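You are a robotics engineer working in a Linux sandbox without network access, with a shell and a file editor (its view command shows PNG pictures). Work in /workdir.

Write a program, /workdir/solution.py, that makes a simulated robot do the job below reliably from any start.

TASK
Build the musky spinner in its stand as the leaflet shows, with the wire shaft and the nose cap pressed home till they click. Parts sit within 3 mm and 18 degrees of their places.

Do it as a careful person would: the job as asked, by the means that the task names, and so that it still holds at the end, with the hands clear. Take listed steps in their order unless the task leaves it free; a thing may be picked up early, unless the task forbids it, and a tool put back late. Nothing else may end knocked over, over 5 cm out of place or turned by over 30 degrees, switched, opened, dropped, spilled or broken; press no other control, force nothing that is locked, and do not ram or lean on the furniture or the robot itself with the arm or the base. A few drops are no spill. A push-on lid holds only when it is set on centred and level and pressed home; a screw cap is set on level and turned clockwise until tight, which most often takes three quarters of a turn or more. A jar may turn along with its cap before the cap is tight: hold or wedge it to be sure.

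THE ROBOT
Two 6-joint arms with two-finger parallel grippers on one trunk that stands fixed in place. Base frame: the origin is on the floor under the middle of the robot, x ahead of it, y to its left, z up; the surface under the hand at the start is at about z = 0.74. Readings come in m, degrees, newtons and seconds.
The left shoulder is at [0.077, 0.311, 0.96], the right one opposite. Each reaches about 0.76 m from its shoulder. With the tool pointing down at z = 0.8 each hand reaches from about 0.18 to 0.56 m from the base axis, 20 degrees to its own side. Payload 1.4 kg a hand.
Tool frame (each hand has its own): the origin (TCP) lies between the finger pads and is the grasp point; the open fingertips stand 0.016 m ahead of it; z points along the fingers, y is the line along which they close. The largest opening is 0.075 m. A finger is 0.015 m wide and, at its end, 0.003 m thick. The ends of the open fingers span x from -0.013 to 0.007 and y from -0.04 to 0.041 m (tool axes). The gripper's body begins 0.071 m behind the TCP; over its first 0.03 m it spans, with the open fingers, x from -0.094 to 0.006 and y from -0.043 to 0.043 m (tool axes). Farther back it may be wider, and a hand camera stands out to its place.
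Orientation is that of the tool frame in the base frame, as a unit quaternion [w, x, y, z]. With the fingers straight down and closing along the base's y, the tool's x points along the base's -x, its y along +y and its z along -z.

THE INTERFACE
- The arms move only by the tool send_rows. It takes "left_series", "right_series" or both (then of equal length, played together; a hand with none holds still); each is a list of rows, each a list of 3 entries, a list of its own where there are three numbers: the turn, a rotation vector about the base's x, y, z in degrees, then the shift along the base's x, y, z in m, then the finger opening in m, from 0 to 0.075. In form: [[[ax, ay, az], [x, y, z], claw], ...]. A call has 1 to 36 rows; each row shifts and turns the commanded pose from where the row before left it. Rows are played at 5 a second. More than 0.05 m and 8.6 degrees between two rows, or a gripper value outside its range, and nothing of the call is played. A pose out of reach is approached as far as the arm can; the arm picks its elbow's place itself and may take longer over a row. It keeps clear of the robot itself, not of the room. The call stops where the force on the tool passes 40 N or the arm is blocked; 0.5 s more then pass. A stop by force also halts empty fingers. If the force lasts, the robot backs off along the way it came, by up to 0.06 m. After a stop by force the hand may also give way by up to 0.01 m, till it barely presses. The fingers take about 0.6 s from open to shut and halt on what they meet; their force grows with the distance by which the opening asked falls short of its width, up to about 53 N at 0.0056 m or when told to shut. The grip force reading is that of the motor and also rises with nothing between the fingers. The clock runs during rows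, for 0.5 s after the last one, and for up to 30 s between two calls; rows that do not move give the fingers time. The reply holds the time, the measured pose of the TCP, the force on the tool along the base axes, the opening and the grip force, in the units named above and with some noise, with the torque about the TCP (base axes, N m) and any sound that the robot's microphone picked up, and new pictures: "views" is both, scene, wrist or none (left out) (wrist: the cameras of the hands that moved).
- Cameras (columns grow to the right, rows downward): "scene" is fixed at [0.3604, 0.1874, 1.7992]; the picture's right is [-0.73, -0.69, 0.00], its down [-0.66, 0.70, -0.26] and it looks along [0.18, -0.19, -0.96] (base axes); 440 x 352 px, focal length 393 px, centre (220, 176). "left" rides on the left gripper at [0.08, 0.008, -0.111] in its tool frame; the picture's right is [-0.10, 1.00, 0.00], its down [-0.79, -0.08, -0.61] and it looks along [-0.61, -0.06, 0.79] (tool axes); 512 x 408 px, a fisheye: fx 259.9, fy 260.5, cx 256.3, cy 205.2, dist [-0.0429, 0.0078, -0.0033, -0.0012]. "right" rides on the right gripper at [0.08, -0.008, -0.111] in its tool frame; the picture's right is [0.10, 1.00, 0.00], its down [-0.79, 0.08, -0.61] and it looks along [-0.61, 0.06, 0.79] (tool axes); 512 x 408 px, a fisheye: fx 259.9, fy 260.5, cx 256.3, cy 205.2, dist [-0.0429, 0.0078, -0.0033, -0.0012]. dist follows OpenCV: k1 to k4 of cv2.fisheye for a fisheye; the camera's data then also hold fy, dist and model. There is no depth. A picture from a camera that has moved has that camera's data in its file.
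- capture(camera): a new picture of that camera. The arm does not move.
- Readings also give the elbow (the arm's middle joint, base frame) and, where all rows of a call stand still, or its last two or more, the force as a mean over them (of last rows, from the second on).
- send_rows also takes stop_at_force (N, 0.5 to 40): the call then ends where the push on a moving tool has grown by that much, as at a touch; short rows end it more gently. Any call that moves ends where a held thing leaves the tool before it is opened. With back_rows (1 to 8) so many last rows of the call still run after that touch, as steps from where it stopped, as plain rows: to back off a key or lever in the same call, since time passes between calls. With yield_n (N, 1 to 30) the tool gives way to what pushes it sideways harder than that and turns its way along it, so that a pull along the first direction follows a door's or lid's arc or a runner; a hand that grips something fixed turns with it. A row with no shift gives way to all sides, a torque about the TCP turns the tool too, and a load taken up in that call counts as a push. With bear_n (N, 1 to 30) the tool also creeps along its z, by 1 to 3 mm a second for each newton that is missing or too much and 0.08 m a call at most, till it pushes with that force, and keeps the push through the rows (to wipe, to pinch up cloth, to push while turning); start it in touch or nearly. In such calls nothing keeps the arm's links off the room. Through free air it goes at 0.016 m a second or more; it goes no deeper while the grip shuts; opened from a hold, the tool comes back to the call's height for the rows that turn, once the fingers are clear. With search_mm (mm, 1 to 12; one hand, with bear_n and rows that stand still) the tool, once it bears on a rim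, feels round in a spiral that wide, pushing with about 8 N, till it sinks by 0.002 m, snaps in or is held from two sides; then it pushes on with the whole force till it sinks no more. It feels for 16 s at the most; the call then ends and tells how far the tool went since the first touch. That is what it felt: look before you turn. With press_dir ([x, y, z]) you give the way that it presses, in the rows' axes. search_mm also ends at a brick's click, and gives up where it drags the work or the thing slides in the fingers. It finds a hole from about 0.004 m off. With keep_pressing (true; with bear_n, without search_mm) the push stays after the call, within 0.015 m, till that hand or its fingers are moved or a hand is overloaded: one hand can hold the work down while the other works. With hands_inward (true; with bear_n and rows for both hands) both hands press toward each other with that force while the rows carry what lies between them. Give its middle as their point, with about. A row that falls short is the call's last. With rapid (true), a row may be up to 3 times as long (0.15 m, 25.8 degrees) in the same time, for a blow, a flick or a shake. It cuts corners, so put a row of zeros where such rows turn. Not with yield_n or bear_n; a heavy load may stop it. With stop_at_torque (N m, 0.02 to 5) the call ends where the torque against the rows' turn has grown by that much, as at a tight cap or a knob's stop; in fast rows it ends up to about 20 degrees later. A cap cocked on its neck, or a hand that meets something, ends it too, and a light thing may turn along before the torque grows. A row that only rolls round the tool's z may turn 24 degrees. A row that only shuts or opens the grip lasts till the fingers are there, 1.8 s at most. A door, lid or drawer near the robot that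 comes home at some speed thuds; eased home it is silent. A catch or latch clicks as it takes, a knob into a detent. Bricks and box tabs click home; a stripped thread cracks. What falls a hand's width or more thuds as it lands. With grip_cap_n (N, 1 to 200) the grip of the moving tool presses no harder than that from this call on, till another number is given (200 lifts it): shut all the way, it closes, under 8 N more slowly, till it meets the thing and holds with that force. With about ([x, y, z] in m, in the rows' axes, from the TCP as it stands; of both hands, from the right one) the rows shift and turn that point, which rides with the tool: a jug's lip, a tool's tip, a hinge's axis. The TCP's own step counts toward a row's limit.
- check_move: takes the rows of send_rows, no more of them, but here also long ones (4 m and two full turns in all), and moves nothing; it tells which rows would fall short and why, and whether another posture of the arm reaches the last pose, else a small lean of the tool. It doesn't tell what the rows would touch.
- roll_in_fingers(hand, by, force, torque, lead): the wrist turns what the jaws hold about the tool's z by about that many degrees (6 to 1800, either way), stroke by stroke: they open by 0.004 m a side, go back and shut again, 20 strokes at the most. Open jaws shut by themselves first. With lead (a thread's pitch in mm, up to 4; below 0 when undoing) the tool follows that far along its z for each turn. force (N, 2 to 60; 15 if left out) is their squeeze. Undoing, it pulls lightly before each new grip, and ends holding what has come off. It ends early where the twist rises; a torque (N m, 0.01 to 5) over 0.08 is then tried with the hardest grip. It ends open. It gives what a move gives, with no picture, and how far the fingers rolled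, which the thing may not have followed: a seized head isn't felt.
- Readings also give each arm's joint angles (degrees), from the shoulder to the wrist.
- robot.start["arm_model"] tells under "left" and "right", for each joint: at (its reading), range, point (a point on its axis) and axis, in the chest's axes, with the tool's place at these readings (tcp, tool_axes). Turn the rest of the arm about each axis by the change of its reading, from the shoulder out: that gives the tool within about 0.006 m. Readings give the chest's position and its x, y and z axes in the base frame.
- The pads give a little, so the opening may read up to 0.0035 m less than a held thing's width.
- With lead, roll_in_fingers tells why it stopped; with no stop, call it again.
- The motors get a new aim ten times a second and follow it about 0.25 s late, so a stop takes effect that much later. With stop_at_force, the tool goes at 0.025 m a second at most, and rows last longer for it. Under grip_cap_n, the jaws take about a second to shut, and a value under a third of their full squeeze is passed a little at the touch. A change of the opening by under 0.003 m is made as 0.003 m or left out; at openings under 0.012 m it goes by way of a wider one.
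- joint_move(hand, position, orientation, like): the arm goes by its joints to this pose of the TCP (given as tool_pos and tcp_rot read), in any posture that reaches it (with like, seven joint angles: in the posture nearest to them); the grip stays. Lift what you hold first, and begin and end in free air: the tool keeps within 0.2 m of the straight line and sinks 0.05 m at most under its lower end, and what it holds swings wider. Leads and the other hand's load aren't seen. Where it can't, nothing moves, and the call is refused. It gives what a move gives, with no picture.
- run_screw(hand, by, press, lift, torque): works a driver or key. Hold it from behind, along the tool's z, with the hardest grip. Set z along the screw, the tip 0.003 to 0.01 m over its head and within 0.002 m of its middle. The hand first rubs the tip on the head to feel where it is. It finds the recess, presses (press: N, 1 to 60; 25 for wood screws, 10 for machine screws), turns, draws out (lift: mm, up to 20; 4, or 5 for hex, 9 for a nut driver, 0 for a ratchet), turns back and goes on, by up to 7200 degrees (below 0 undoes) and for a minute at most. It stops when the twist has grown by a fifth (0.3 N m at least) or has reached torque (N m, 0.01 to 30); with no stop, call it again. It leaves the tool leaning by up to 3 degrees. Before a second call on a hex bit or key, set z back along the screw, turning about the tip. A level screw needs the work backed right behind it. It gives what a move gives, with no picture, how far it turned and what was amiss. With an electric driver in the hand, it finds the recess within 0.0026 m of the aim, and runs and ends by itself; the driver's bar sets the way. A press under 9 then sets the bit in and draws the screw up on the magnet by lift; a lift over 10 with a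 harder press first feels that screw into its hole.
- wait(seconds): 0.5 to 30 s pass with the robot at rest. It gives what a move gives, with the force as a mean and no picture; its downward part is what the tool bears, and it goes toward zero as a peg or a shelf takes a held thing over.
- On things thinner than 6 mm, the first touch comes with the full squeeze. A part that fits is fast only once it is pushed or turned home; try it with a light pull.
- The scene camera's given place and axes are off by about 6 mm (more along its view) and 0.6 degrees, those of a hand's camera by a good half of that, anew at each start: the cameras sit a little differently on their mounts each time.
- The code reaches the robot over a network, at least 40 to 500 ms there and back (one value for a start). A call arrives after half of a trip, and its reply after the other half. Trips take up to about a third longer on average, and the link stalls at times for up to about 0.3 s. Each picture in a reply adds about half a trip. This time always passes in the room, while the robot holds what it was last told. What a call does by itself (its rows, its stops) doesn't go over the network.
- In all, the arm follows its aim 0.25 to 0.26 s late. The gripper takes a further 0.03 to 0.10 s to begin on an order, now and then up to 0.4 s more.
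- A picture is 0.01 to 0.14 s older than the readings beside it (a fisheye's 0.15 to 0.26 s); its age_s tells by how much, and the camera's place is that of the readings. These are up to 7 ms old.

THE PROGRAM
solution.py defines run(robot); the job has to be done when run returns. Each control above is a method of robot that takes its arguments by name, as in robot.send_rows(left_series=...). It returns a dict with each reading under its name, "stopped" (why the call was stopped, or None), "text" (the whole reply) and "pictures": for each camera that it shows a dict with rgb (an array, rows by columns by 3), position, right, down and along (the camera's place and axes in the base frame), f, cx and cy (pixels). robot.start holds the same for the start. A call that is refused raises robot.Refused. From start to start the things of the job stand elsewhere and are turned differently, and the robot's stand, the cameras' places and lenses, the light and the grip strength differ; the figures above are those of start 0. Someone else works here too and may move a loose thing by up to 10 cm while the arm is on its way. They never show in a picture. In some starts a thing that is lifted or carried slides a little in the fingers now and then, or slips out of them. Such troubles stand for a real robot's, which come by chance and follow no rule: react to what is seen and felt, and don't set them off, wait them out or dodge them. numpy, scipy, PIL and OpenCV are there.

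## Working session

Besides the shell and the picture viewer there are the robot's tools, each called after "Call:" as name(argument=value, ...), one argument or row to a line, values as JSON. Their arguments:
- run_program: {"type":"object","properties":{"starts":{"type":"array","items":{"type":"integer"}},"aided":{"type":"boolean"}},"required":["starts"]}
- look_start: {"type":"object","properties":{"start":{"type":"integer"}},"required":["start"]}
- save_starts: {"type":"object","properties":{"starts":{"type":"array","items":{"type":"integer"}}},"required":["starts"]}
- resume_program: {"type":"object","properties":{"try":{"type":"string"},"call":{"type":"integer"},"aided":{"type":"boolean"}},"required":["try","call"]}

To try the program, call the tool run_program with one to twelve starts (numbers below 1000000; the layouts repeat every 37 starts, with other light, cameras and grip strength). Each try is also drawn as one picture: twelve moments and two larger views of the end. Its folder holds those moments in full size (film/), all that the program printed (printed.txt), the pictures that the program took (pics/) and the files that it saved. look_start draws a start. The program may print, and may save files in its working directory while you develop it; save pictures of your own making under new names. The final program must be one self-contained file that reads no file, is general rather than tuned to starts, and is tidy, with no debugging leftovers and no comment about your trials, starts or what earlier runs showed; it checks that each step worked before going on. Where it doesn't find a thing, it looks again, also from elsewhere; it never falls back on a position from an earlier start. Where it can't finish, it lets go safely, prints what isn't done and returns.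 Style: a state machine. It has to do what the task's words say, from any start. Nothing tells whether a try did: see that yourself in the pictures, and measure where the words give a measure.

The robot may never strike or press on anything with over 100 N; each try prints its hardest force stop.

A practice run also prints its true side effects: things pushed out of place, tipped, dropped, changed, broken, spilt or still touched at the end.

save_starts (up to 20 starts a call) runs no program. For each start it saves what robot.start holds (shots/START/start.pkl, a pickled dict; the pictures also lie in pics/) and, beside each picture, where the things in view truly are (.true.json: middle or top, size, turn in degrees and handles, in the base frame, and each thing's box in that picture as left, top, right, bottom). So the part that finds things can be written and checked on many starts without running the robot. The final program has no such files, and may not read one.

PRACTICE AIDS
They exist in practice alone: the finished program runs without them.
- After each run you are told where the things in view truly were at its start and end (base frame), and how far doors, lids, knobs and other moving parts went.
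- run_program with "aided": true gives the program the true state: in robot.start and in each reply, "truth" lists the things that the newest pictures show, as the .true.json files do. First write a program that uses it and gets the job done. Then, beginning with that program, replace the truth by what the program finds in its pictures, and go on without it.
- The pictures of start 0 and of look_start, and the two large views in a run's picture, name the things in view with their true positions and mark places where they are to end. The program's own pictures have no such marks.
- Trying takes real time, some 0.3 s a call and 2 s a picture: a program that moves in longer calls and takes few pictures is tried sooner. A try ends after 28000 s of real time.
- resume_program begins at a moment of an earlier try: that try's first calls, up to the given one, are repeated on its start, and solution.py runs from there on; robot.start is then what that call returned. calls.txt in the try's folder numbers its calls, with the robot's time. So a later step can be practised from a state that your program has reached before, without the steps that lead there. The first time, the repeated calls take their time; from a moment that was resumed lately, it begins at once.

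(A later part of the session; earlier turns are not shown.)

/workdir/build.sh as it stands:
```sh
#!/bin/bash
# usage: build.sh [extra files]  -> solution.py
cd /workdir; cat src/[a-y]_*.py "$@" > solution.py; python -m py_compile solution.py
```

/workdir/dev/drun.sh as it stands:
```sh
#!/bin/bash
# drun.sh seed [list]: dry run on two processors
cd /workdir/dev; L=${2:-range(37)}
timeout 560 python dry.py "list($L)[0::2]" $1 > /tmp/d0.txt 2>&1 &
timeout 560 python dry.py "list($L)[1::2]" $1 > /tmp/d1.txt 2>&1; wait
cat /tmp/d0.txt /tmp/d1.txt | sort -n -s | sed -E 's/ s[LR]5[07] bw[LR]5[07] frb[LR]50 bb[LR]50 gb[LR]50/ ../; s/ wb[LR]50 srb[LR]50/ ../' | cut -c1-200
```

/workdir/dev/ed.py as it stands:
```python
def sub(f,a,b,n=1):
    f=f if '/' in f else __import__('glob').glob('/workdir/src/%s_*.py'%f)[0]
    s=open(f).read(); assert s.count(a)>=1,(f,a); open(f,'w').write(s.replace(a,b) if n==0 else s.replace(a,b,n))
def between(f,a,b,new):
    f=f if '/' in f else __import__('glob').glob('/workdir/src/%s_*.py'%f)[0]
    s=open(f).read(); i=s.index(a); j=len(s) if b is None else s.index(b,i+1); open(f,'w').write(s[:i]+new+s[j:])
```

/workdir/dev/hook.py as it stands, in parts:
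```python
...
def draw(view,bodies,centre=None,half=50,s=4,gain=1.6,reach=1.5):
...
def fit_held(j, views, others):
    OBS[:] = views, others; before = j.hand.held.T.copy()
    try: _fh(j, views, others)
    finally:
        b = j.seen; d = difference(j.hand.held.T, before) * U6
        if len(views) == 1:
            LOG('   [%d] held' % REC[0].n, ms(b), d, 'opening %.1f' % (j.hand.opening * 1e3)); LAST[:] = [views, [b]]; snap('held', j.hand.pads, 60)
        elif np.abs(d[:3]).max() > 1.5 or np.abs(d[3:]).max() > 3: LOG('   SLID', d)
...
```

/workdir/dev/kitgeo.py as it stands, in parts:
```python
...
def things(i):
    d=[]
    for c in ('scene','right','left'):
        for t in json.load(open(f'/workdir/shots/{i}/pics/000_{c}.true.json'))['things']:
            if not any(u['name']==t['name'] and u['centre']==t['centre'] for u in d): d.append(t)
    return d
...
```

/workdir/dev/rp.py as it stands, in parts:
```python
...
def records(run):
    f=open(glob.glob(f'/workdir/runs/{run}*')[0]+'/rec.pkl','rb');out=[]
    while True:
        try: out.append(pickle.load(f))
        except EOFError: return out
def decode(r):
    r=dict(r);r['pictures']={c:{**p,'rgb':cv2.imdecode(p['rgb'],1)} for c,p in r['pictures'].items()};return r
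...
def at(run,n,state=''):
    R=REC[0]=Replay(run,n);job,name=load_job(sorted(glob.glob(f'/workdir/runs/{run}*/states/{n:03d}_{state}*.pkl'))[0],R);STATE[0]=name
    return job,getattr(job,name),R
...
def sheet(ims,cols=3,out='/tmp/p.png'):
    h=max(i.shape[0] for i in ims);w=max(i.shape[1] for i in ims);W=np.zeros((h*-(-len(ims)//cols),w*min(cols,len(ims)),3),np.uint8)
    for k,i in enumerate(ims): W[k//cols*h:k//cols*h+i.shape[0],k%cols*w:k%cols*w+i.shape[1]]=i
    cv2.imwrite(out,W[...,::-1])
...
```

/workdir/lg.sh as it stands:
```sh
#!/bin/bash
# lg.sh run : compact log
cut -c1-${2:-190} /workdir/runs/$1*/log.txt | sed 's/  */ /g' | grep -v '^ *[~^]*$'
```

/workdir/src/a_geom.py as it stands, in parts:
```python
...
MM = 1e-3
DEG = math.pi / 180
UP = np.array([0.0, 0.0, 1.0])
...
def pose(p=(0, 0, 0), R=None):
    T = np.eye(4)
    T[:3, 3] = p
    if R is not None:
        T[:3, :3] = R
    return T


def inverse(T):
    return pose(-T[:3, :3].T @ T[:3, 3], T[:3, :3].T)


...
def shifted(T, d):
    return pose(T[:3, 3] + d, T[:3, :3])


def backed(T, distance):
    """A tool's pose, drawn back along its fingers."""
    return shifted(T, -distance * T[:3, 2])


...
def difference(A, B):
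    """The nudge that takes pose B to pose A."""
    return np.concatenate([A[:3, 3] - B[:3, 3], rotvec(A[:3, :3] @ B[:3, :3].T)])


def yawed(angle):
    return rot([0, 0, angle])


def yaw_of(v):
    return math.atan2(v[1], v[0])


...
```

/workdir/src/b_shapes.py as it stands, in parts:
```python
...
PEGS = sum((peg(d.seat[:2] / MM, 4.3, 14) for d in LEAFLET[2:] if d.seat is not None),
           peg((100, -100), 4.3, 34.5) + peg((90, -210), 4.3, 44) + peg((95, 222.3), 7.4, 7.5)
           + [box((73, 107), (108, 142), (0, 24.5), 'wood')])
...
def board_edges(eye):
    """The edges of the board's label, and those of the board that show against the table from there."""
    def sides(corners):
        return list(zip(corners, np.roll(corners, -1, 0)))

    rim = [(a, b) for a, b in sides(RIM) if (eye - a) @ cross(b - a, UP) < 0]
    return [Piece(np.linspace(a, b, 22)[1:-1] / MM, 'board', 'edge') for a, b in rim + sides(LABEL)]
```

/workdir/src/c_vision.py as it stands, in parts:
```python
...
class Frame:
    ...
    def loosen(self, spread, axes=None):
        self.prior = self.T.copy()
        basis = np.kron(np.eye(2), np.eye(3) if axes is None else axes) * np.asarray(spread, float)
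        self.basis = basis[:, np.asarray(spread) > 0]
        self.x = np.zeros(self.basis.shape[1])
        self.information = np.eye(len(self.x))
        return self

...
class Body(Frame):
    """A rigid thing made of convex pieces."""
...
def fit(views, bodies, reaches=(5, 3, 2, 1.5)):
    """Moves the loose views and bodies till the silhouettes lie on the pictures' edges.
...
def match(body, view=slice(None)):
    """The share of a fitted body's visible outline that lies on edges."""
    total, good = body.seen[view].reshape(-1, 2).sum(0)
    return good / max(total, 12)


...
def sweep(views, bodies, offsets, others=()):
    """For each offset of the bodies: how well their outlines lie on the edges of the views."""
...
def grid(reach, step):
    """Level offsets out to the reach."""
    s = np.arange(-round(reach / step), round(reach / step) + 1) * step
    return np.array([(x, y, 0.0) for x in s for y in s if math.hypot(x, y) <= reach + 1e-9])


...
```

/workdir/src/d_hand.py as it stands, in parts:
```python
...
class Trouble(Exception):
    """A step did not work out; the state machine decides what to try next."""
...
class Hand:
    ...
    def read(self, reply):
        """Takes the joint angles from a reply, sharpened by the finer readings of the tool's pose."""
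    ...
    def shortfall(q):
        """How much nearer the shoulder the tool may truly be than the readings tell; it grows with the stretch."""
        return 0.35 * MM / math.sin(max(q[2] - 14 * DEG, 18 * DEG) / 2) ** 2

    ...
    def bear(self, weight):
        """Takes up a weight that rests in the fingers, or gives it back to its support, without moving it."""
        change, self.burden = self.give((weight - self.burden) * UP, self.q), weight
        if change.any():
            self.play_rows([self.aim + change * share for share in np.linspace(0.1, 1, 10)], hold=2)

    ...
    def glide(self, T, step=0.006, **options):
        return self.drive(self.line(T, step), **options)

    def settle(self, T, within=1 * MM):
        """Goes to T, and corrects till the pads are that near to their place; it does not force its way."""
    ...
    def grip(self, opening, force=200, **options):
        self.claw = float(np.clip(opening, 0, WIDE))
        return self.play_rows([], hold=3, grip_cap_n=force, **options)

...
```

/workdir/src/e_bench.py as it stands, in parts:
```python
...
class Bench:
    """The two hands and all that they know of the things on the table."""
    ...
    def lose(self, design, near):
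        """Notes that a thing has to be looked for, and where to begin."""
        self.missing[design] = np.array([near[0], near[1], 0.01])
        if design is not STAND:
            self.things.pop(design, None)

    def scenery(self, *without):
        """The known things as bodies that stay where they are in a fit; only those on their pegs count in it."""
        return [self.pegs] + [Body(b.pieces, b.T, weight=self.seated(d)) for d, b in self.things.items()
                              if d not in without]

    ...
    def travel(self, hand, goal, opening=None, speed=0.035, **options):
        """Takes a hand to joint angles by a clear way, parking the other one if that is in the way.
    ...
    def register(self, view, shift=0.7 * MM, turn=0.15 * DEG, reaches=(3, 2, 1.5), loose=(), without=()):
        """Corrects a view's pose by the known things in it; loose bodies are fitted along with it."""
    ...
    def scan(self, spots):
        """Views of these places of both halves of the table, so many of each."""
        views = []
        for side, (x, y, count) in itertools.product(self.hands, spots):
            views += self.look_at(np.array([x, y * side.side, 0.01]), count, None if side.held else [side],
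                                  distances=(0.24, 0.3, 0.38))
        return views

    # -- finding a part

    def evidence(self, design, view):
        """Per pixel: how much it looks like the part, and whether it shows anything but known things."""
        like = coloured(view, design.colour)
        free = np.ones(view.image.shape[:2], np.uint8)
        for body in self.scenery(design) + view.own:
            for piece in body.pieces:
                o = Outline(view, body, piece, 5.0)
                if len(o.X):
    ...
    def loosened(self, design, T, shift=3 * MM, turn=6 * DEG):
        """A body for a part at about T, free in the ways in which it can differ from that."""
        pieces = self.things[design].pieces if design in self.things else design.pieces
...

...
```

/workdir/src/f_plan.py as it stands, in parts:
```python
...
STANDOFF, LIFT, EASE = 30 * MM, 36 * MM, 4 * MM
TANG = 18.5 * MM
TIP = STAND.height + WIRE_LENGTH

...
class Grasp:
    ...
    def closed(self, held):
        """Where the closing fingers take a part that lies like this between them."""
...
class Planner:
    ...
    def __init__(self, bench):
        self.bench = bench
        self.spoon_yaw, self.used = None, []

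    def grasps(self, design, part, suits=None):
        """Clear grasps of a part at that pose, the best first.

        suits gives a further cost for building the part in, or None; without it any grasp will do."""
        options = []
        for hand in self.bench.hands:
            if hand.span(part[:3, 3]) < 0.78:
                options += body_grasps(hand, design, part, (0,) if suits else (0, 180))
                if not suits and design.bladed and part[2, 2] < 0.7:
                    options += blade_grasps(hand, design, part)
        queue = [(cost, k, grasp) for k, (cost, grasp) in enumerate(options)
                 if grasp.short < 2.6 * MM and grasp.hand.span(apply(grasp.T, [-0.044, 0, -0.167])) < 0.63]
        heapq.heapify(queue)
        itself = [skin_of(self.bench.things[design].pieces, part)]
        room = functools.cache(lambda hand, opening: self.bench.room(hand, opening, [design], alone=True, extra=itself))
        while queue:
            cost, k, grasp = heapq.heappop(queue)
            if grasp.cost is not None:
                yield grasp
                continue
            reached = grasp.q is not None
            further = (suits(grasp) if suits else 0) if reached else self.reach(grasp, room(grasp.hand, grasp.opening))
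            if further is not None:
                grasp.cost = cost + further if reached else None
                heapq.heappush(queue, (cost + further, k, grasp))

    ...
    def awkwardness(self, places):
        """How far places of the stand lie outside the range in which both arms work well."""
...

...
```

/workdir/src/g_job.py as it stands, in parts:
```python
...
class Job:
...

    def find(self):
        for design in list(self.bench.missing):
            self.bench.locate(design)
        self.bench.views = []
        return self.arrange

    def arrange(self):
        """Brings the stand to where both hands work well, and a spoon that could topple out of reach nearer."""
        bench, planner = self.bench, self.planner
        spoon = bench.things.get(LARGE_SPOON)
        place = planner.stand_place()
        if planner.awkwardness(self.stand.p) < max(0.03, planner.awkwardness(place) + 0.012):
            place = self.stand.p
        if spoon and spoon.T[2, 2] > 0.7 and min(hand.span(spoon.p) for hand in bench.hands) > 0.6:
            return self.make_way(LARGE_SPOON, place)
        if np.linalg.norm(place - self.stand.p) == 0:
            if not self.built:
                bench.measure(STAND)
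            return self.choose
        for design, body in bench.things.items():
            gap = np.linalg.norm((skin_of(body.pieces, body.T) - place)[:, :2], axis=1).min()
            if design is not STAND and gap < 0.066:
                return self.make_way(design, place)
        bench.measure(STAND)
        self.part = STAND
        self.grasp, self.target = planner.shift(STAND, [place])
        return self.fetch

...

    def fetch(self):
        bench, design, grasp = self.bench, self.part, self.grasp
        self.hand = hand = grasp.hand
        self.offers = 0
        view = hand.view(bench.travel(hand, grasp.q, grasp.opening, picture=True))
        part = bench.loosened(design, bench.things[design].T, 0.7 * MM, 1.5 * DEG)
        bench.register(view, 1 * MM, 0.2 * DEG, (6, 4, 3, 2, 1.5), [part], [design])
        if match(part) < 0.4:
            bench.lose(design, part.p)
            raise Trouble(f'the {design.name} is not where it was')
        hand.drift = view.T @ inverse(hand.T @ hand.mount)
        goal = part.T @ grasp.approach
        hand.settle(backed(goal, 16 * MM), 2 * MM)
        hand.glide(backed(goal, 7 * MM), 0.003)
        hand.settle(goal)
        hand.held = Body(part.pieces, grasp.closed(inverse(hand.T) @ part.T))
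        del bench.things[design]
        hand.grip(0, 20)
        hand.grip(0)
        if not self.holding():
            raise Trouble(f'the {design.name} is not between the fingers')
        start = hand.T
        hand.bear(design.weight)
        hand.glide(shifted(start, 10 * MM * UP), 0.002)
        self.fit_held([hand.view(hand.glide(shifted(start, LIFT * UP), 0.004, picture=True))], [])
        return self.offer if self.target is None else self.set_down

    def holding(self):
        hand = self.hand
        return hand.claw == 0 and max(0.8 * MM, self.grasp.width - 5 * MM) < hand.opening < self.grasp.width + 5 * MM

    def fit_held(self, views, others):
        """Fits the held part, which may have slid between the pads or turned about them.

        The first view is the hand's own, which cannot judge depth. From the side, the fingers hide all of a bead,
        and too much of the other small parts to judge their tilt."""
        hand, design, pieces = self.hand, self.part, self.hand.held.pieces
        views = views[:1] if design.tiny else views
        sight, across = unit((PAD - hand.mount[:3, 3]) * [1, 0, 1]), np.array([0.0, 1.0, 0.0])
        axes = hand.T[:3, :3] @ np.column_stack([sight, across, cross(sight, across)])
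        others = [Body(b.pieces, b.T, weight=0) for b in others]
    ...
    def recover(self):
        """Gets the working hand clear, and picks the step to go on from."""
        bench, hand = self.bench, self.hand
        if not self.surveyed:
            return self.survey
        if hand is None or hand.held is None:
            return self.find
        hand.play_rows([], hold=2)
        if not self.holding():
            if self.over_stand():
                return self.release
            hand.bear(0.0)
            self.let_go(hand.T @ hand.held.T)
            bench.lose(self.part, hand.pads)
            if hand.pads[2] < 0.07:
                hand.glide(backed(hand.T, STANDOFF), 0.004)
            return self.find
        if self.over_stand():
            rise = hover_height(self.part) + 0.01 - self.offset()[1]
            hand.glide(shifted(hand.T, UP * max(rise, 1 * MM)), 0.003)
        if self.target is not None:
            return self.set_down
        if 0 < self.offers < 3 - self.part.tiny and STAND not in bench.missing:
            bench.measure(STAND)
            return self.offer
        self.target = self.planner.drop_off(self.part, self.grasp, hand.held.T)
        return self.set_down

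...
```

```bash
cd /workdir/dev && cat > _e.py <<'EOF'
from ed import *
between('g','    def fetch(self):','    def holding','''    def fetch(self):
        bench, design, grasp = self.bench, self.part, self.grasp
        self.hand = hand = grasp.hand
        self.offers = 0
        self.planner.note_attempt(design, grasp)
        part = self.sight(bench.travel(hand, grasp.q, grasp.opening, picture=True))
        try:
            hand.settle(backed(part.T @ grasp.approach, 16 * MM), 2 * MM)
            stretched = hand.shortfall(hand.q) > 2 * MM
            reply = hand.glide(backed(part.T @ grasp.approach, 7 * MM), 0.003, picture=stretched, hold=5 * stretched)
            part = self.sight(reply) if stretched else part
            hand.settle(part.T @ grasp.approach)
        except Trouble:
            hand.glide(backed(hand.T, STANDOFF), 0.004)
            raise
        hand.held = Body(part.pieces, grasp.closed(inverse(hand.T) @ part.T))
        del bench.things[design]
        hand.grip(0, 20)
        hand.grip(0)
        if not self.holding():
            raise Trouble(f'the {design.name} is not between the fingers')
        start = hand.T
        hand.bear(design.weight)
        hand.glide(shifted(start, 10 * MM * UP), 0.002)
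        self.fit_held([hand.view(hand.glide(shifted(start, LIFT * UP), 0.004, picture=True))], [])
        return self.offer if self.target is None else self.set_down

    def sight(self, reply):
        """Fits the part that is to be taken, and corrects the hand's pose by the kit round it."""
        bench, hand, design = self.bench, self.hand, self.part
        view = hand.view(reply)
        part = bench.loosened(design, bench.things[design].T, 0.7 * MM, 1.5 * DEG)
        bench.register(view, 1 * MM, 0.2 * DEG, (6, 4, 3, 2, 1.5), [part], [design])
        if match(part) < 0.4:
            bench.lose(design, part.p)
            raise Trouble(f'the {design.name} is not where it was')
        hand.drift = view.T @ inverse(hand.T @ hand.mount) @ hand.drift
        return part

''')
sub('f',"self.spoon_yaw, self.used = None, []","self.spoon_yaw, self.used, self.attempts = None, [], []")
sub('f','''    def grasps(self, design, part, suits=None):''','''    def note_attempt(self, design, grasp):
        self.attempts.append((design, grasp.T))
        if sum(d is design for d, _ in self.attempts) > MOST_ATTEMPTS:
            raise Trouble(f'the {design.name} has been taken up too often')

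    def repeats(self, design, grasp):
        """How often much the same grasp has been tried."""
        return sum(d is design and np.linalg.norm(difference(T, grasp.T) / np.repeat([0.015, 0.5], 3)) < 1
                   for d, T in self.attempts)

    def grasps(self, design, part, suits=None):''')
sub('f',"queue = [(cost, k, grasp) for k, (cost, grasp) in enumerate(options)","queue = [(cost + self.repeats(design, grasp), k, grasp) for k, (cost, grasp) in enumerate(options)")
sub('f',"TANG = 18.5 * MM\n","MOST_ATTEMPTS = 12\nTANG = 18.5 * MM\n")
EOF
python _e.py; ../lg.sh 029_start11 150 | grep -v ' obs foot' | sed -n '/^\[27[0-9]\]/,$p' | head -60
```

```text
[272] t=618 cpu=72 release green bead 
[274] t=622 cpu=72 check green bead 
 [276] check 1.00(17)/1.00(20) [0.39 0.39 0.13 0.02 0.04 0. ] yaw 40
[276] t=622 cpu=72 choose green bead 
 [279] measure large twin spoon 0.84(125)/0.94(102) [ 92.63 -230.71 35.12] tilt 8 [-0.97 0.8 -0.06 -2.54 -3.26 -1.17]
[279] t=642 cpu=75 fetch large twin spoon right lean 50 cost 3.2 q [ 36. 52. 78. 25. 144. 56.]
 [281] register 106 [ 0.83 -1.78 0.33] part 0.84(120) [ 0.08 -0.24 0.06]
 [292] held 0.24(181) [0. 0. 0. 0. 0. 0.] opening 10.2
 [292] TROUBLE the large twin spoon does not show in the fingers
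[292] t=671 cpu=76 recover large twin spoon 
[293] t=673 cpu=76 set_down large twin spoon 
[299] t=694 cpu=77 arrange large twin spoon 
[299] t=694 cpu=77 choose large twin spoon 
 [302] search large twin spoon 0.43 2 [ -13.65 -241.05 15.12] tilt 91
 [302] measure large twin spoon 0.35(136)/0.50(144) [ -30.51 -242.62 14.74] tilt 91 [-0.68 0.13 -1.46 3.68 -0.93 -0.65]
 [302] TROUBLE the large twin spoon is not where it was
[302] t=709 cpu=83 recover large twin spoon 
[302] t=709 cpu=83 find large twin spoon 
 [307] search large twin spoon 0.78 2 [ -10.75 -242.15 17.39] tilt 112
[307] t=736 cpu=85 arrange large twin spoon 
[307] t=736 cpu=85 choose large twin spoon 
 [311] measure large twin spoon 0.58(143)/0.80(129) [ -27.23 -242.91 11.29] tilt 109 [-0.79 0.31 0.22 2.63 3.08 0.87]
[311] t=759 cpu=93 fetch large twin spoon left SHIFT lean 66 cost 2.5 q [ 57. 57. 68. 31. 123. 53.]
 [312] register 35 [-0.14 0.4 0.27] part 0.74(92) [ 0.05 -0.23 -0.11]
 [321] held 0.88(57) [-0.11 -0.02 -0.07 0.14 -1.23 0.13] opening 10.8
[321] t=787 cpu=94 set_down large twin spoon 
[327] t=811 cpu=94 arrange large twin spoon 
[327] t=811 cpu=94 choose large twin spoon 
 [329] measure large twin spoon 0.86(148)/0.87(143) [ -4.05 211.52 11.29] tilt 111 [-0.96 0.86 0.12 -0.35 1.09 0.58]
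[329] t=825 cpu=95 fetch large twin spoon left lean 90 cost 3.0 q [ 11. 45. 92. 47. 107. -83.]
 [331] register 32 [-0.19 0.26 0.35] part 0.80(154) [-0.39 0. -0.06]
 [341] held 0.84(177) [0.89 0. 0.57 0.58 1.06 0.16] opening 10.7
[341] t=852 cpu=96 offer large twin spoon 
[344] t=869 cpu=97 align large twin spoon 
hook observe failed AttributeError("'Job' object has no attribute 'seen'")
 [346] TROUBLE the stand does not show where it should
[346] t=869 cpu=97 recover large twin spoon 
 [351] search stand 0.89 2 [-66.27 -30.06 46.33] tilt 0
 [351] measure stand 0.89(315)/0.89(303) [-66.28 -30.1 -0.1 ] tilt 0 [-0.89 0.77 -0.1 -0.05 0.01 0. ]
[351] t=886 cpu=99 offer large twin spoon 
[353] t=895 cpu=100 align large twin spoon 
 SLID [-0.39 -0.04 1.5 1.46 -0.06 0.16]
[359] t=902 cpu=101 thread large twin spoon 
 [361] STIR 0.0018000000000000002 [-71.18 -29.58 267.23]
 [364] is_on offset [ 1.65 254.57] tug 2.7
[364] t=912 cpu=104 lower large twin spoon 
[367] t=922 cpu=104 release large twin spoon 
[369] t=926 cpu=104 check large twin spoon 
 [371] check 0.95(138)/0.98(92) [-0.25 -0.24 0.03 0.19 0.57 1.34] yaw 91
[371] t=926 cpu=104 choose large twin spoon 
[371] t=926 cpu=106 fetch white bead right lean 50 cost 0.5 q [ 40. 31. 126. -26. 98. 5.]
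 [372] register 99 [-1.13 0.55 -0.11] part 0.05(26) [-0. 0. 0.]
 [372] TROUBLE the white bead is not where it was
[372] t=935 cpu=106 recover white bead 
[372] t=935 cpu=106 find white bead 
 [376] search white bead 0.76 2 [ -6.5 -131.16 8.9 ] tilt 89
[376] t=956 cpu=109 arrange white bead 
 [379] measure stand 0.88(391)/0.87(366) [-67.17 -29.68 -0.29] tilt 0 [-0.89 0.42 -0.29 0.07 0.06 0. ]
 [379] TROUBLE the stand cannot be taken
[379] t=972 cpu=114 recover stand 
```

```bash
cd /workdir/dev && cat > _e.py <<'EOF'
from ed import *
sub('e','''    # -- finding a part
''','''    def board_in(self, views):
        """The board's pose in these views, and by how much it matches better there than where it was."""
        edges = [piece for eye in ((1, 1, 0), (-1, -1, 0)) for piece in board_edges(np.array(eye))[:2]]
        pieces = PEGS + edges + board_edges(np.zeros(3))[4:]
        others, offsets, guesses = [Body(b.pieces, b.T, weight=0) for b in self.scenery()[1:]], grid(0.04, 0.002), []
        for yaw in np.radians(np.arange(-6, 6.5, 0.75)):
            score = sweep(views, [Body(pieces, pose(R=yawed(yaw)))], offsets, others)
            guesses.append((score.max(), pose(offsets[score.argmax()], yawed(yaw))))
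        boards = [Body(pieces, T, [3 * MM, 3 * MM, 0, 0, 0, 1 * DEG]) for T in (pose(), max(guesses, key=first)[1])]
        for board in boards:
            fit(views, [board] + others, (4, 3))
            fit([copy.copy(v).loosen([0.7 * MM] * 3 + [0.15 * DEG] * 3) for v in views], [board] + others, (3, 2, 1.5))
        return boards[1].T, match(boards[1]) - match(boards[0])

    def follow_board(self):
        """Looks whether the board has been pushed; if so, the frame of the work goes along with it."""
        views = self.scan([(0.07, 0.19, 1), (-0.06, 0.16, 1)])
        for view in views:
            view.T = view.tool @ view.hand.mount
            view.own[0].T = view.tool
        T, gain = self.board_in(views)
        if gain > 0.1:
            self.views = []
            for hand in self.hands:
                hand.frame = inverse(T) @ hand.frame

    # -- finding a part
''')
EOF
python _e.py; cat > q4.py <<'EOF'
from rp import *
import time
run=sys.argv[1];n0=int(sys.argv[2]);n1=int(sys.argv[3])
job,state,R=at(run,n0);b=job.bench;H={h.name:h for h in b.hands};views=[]
for h in b.hands: h.drift=pose()
for name,kw,r in records(run)[1:]:
    if n0<r['n']<=n1 and name=='send_rows':
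        r=decode(r);h=H['left' if 'left_series' in kw else 'right'];h.read(r)
        if r['pictures']: views.append(h.view(r));print(r['n'],h.name,views[-1].p*1e3)
for k in range(0,len(views)-3,4):
    t=time.time();T,g=b.board_in(views[k:k+4]);print(T[:3,3]*1e3,yaw_of(T[:3,0])/DEG,g,time.time()-t)
sheet([draw(v,LAST[1],None,(250,200),1) for v in LAST[0]],2)
EOF
ls ../runs/029_start11/states | tail -12; python q4.py 029_start11 379 434
```

```text
408_choose.pkl
412_find.pkl
412_recover.pkl
419_arrange.pkl
419_choose.pkl
422_find.pkl
422_recover.pkl
429_arrange.pkl
429_choose.pkl
433_finish.pkl
433_give_up.pkl
434_report.pkl
381 left [-105.44  -88.32  138.98]
383 right [ -63.   -257.28  107.18]
384 right [-158.63 -242.65  240.13]
385 left [ 23.34 104.76 287.38]
386 right [-157.08 -244.24  162.65]
388 left [-237.26    9.49  156.61]
389 left [-107.59  -67.02  136.32]
391 right [-108.64 -244.5   107.02]
392 right [-176.7  -247.35  234.68]
395 left [-39.03  -1.95 281.28]
397 right [-114.56 -268.56  161.84]
399 left [ -97.45 -110.23  161.83]
400 left [-164.8   -64.08  134.6 ]
402 right [-193.38 -231.34  102.08]
403 right [-234.23 -266.66  240.48]
405 left [-261.33   32.62  184.63]
406 right [-192.72 -279.02  164.16]
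408 left [-225.47  -42.56  157.45]
410 right [-178.82 -268.73  138.94]
412 left [-172.9  -103.04  105.09]
414 right [-245.29 -314.99  240.55]
416 left [-241.89  -17.42  181.88]
417 left [-264.1   -28.6   205.55]
419 right [-245.15 -308.35  207.45]
420 right [-178.73 -266.74  136.46]
422 left [-172.27 -100.27  103.83]
424 right [-242.46 -310.88  238.19]
426 left [-242.39  -14.52  184.38]
427 right [-153.49 -255.65  186.68]
429 left [-219.25  -45.39  154.9 ]
431 right [-173.13 -268.04  138.22]
433 left [-173.49  -99.26  103.81]
[ 9.45 -5.07  0.  ] 1.7652007008421324 0.6958411473912488 5.6330406665802
[ 9.53 -5.15  0.  ] 1.718241214922996 0.7053521150189328 5.688818693161011
[ 9.25 -5.39  0.  ] 1.7172589555513085 0.697755360946388 5.365216970443726
[ 9.65 -5.17  0.  ] 1.7248841755833437 0.6904235503034339 5.812063694000244
[ 9.31 -5.39  0.  ] 1.7151710232830923 0.7711438759773686 5.34140682220459
[ 9.55 -5.57  0.  ] 1.7812775243703451 0.6741413657573527 4.543830871582031
[ 9.44 -5.39  0.  ] 1.7513325910613826 0.7032584137080404 4.004447937011719
[ 9.31 -5.38  0.  ] 1.719350677643576 0.7524517030558361 4.122796058654785
```

```bash
cd /workdir/dev && cat > _e.py <<'EOF'
from ed import *
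sub('g','''    def find(self):''','''    def reorient(self):
        self.bench.follow_board()
        return self.find

    def find(self):''')
sub('g','''        if hand is None or hand.held is None:
            return self.find
''','''        if hand is None or hand.held is None:
            return self.reorient if len(self.setbacks) % 2 == 0 else self.find
''')
sub('g',"< max(0.03, planner.awkwardness(place) + 0.012):","< max(0.08 if self.built else 0.03, planner.awkwardness(place) + 0.012):")
EOF
python _e.py; cd ..; ./build.sh dev/hook.py
cd dev; sed -i 's/^Bench.register=.*/Bench.register=lambda b,v,*a,**k:v;Bench.follow_board=lambda b:None/' dry.py; ./drun.sh 1 "[2,11,16,17,33,34,25,26,27,28,29,30,31,32,35,36]"
```

```text
2 39s r 0.42 0.49 sL30* wsL62 F32/-35 .. ltsR82 .. stsL67#(4.5) stsL90 ncL50 F32/5
11 36s r 0.39 0.52 wsL58 F32/-39 .. ltsR50 .. stsL64# stsL90 ncL50 F32/1
16 25s r 0.47 0.48 sR30* wsL58 F32/-12 .. ltsR82 .. !!choose: the small twin spoon cannot be taken
17 47s r 0.40 0.51 sL30* wsL58 F32/-37 .. ltsL50 .. stsL134# stsL90 ncL50 F32/3
25 50s r 0.40 0.50 sL30* wsL58 F32/-35 .. ltsR68# ltsL90 .. stsL89# stsL90 ncL50 F32/5
26 43s r 0.43 0.48 sR30* wsL58 F32/-23 .. ltsR82# ltsR90 .. stsL119# stsL90 ncL50 F32/-3
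27 44s r 0.40 0.51 ltsL50* sL30* wsL58 F32/-37 .. ltsL50 .. stsL77# stsL90 ncL50 F32/3
28 65s r 0.39 0.51 sL30* wsL58 F32/-35 .. ltsR92# ltsR90 .. stsR68# stsL110# stsL90 ncL50 F32/5
29 52s r 0.39 0.51 sL30* wsL58 F32/-37 .. ltsR50 .. stsL121# stsL90 ncL50 F32/3
30 48s r 0.40 0.50 sL30* wsL58 F32/-34 .. ltsR132# ltsL90 .. stsL110# stsL90 ncL50 F32/-4
31 58s r 0.41 0.49 sL30* wsL58 F32/-36 .. ltsR50 .. stsL110* stsR88# stsL90 ncL50 F32/4
32 57s r 0.40 0.50 sR30* wsL58 F32/-35 .. ltsR110* ltsR90 .. stsL128# stsL90 ncL50 F32/-5
33 47s r 0.41 0.49 sL30* wsL58 F32/-35 .. ltsL50 .. stsL66* stsL90 ncL50 F32/5
34 30s r 0.48 0.49 sL30* wsL58 F32/-11 .. ltsR90 .. stsR136#(6.6) stsL90 ncL50 F32/-1
35 42s r 0.47 0.50 ltsR50* sR30* wsL62 F32/-24 .. ltsR50 .. stsL134# stsL90 ncL50 F32/-4
36 38s r 0.47 0.50 sL30* wsL62 F32/-15 .. ltsR132#(8.2) ltsL90 .. stsR74 ncL50 F32/-5
```

```bash
cd /workdir && ./build.sh dev/hook.py
```

```text
(no output)
```

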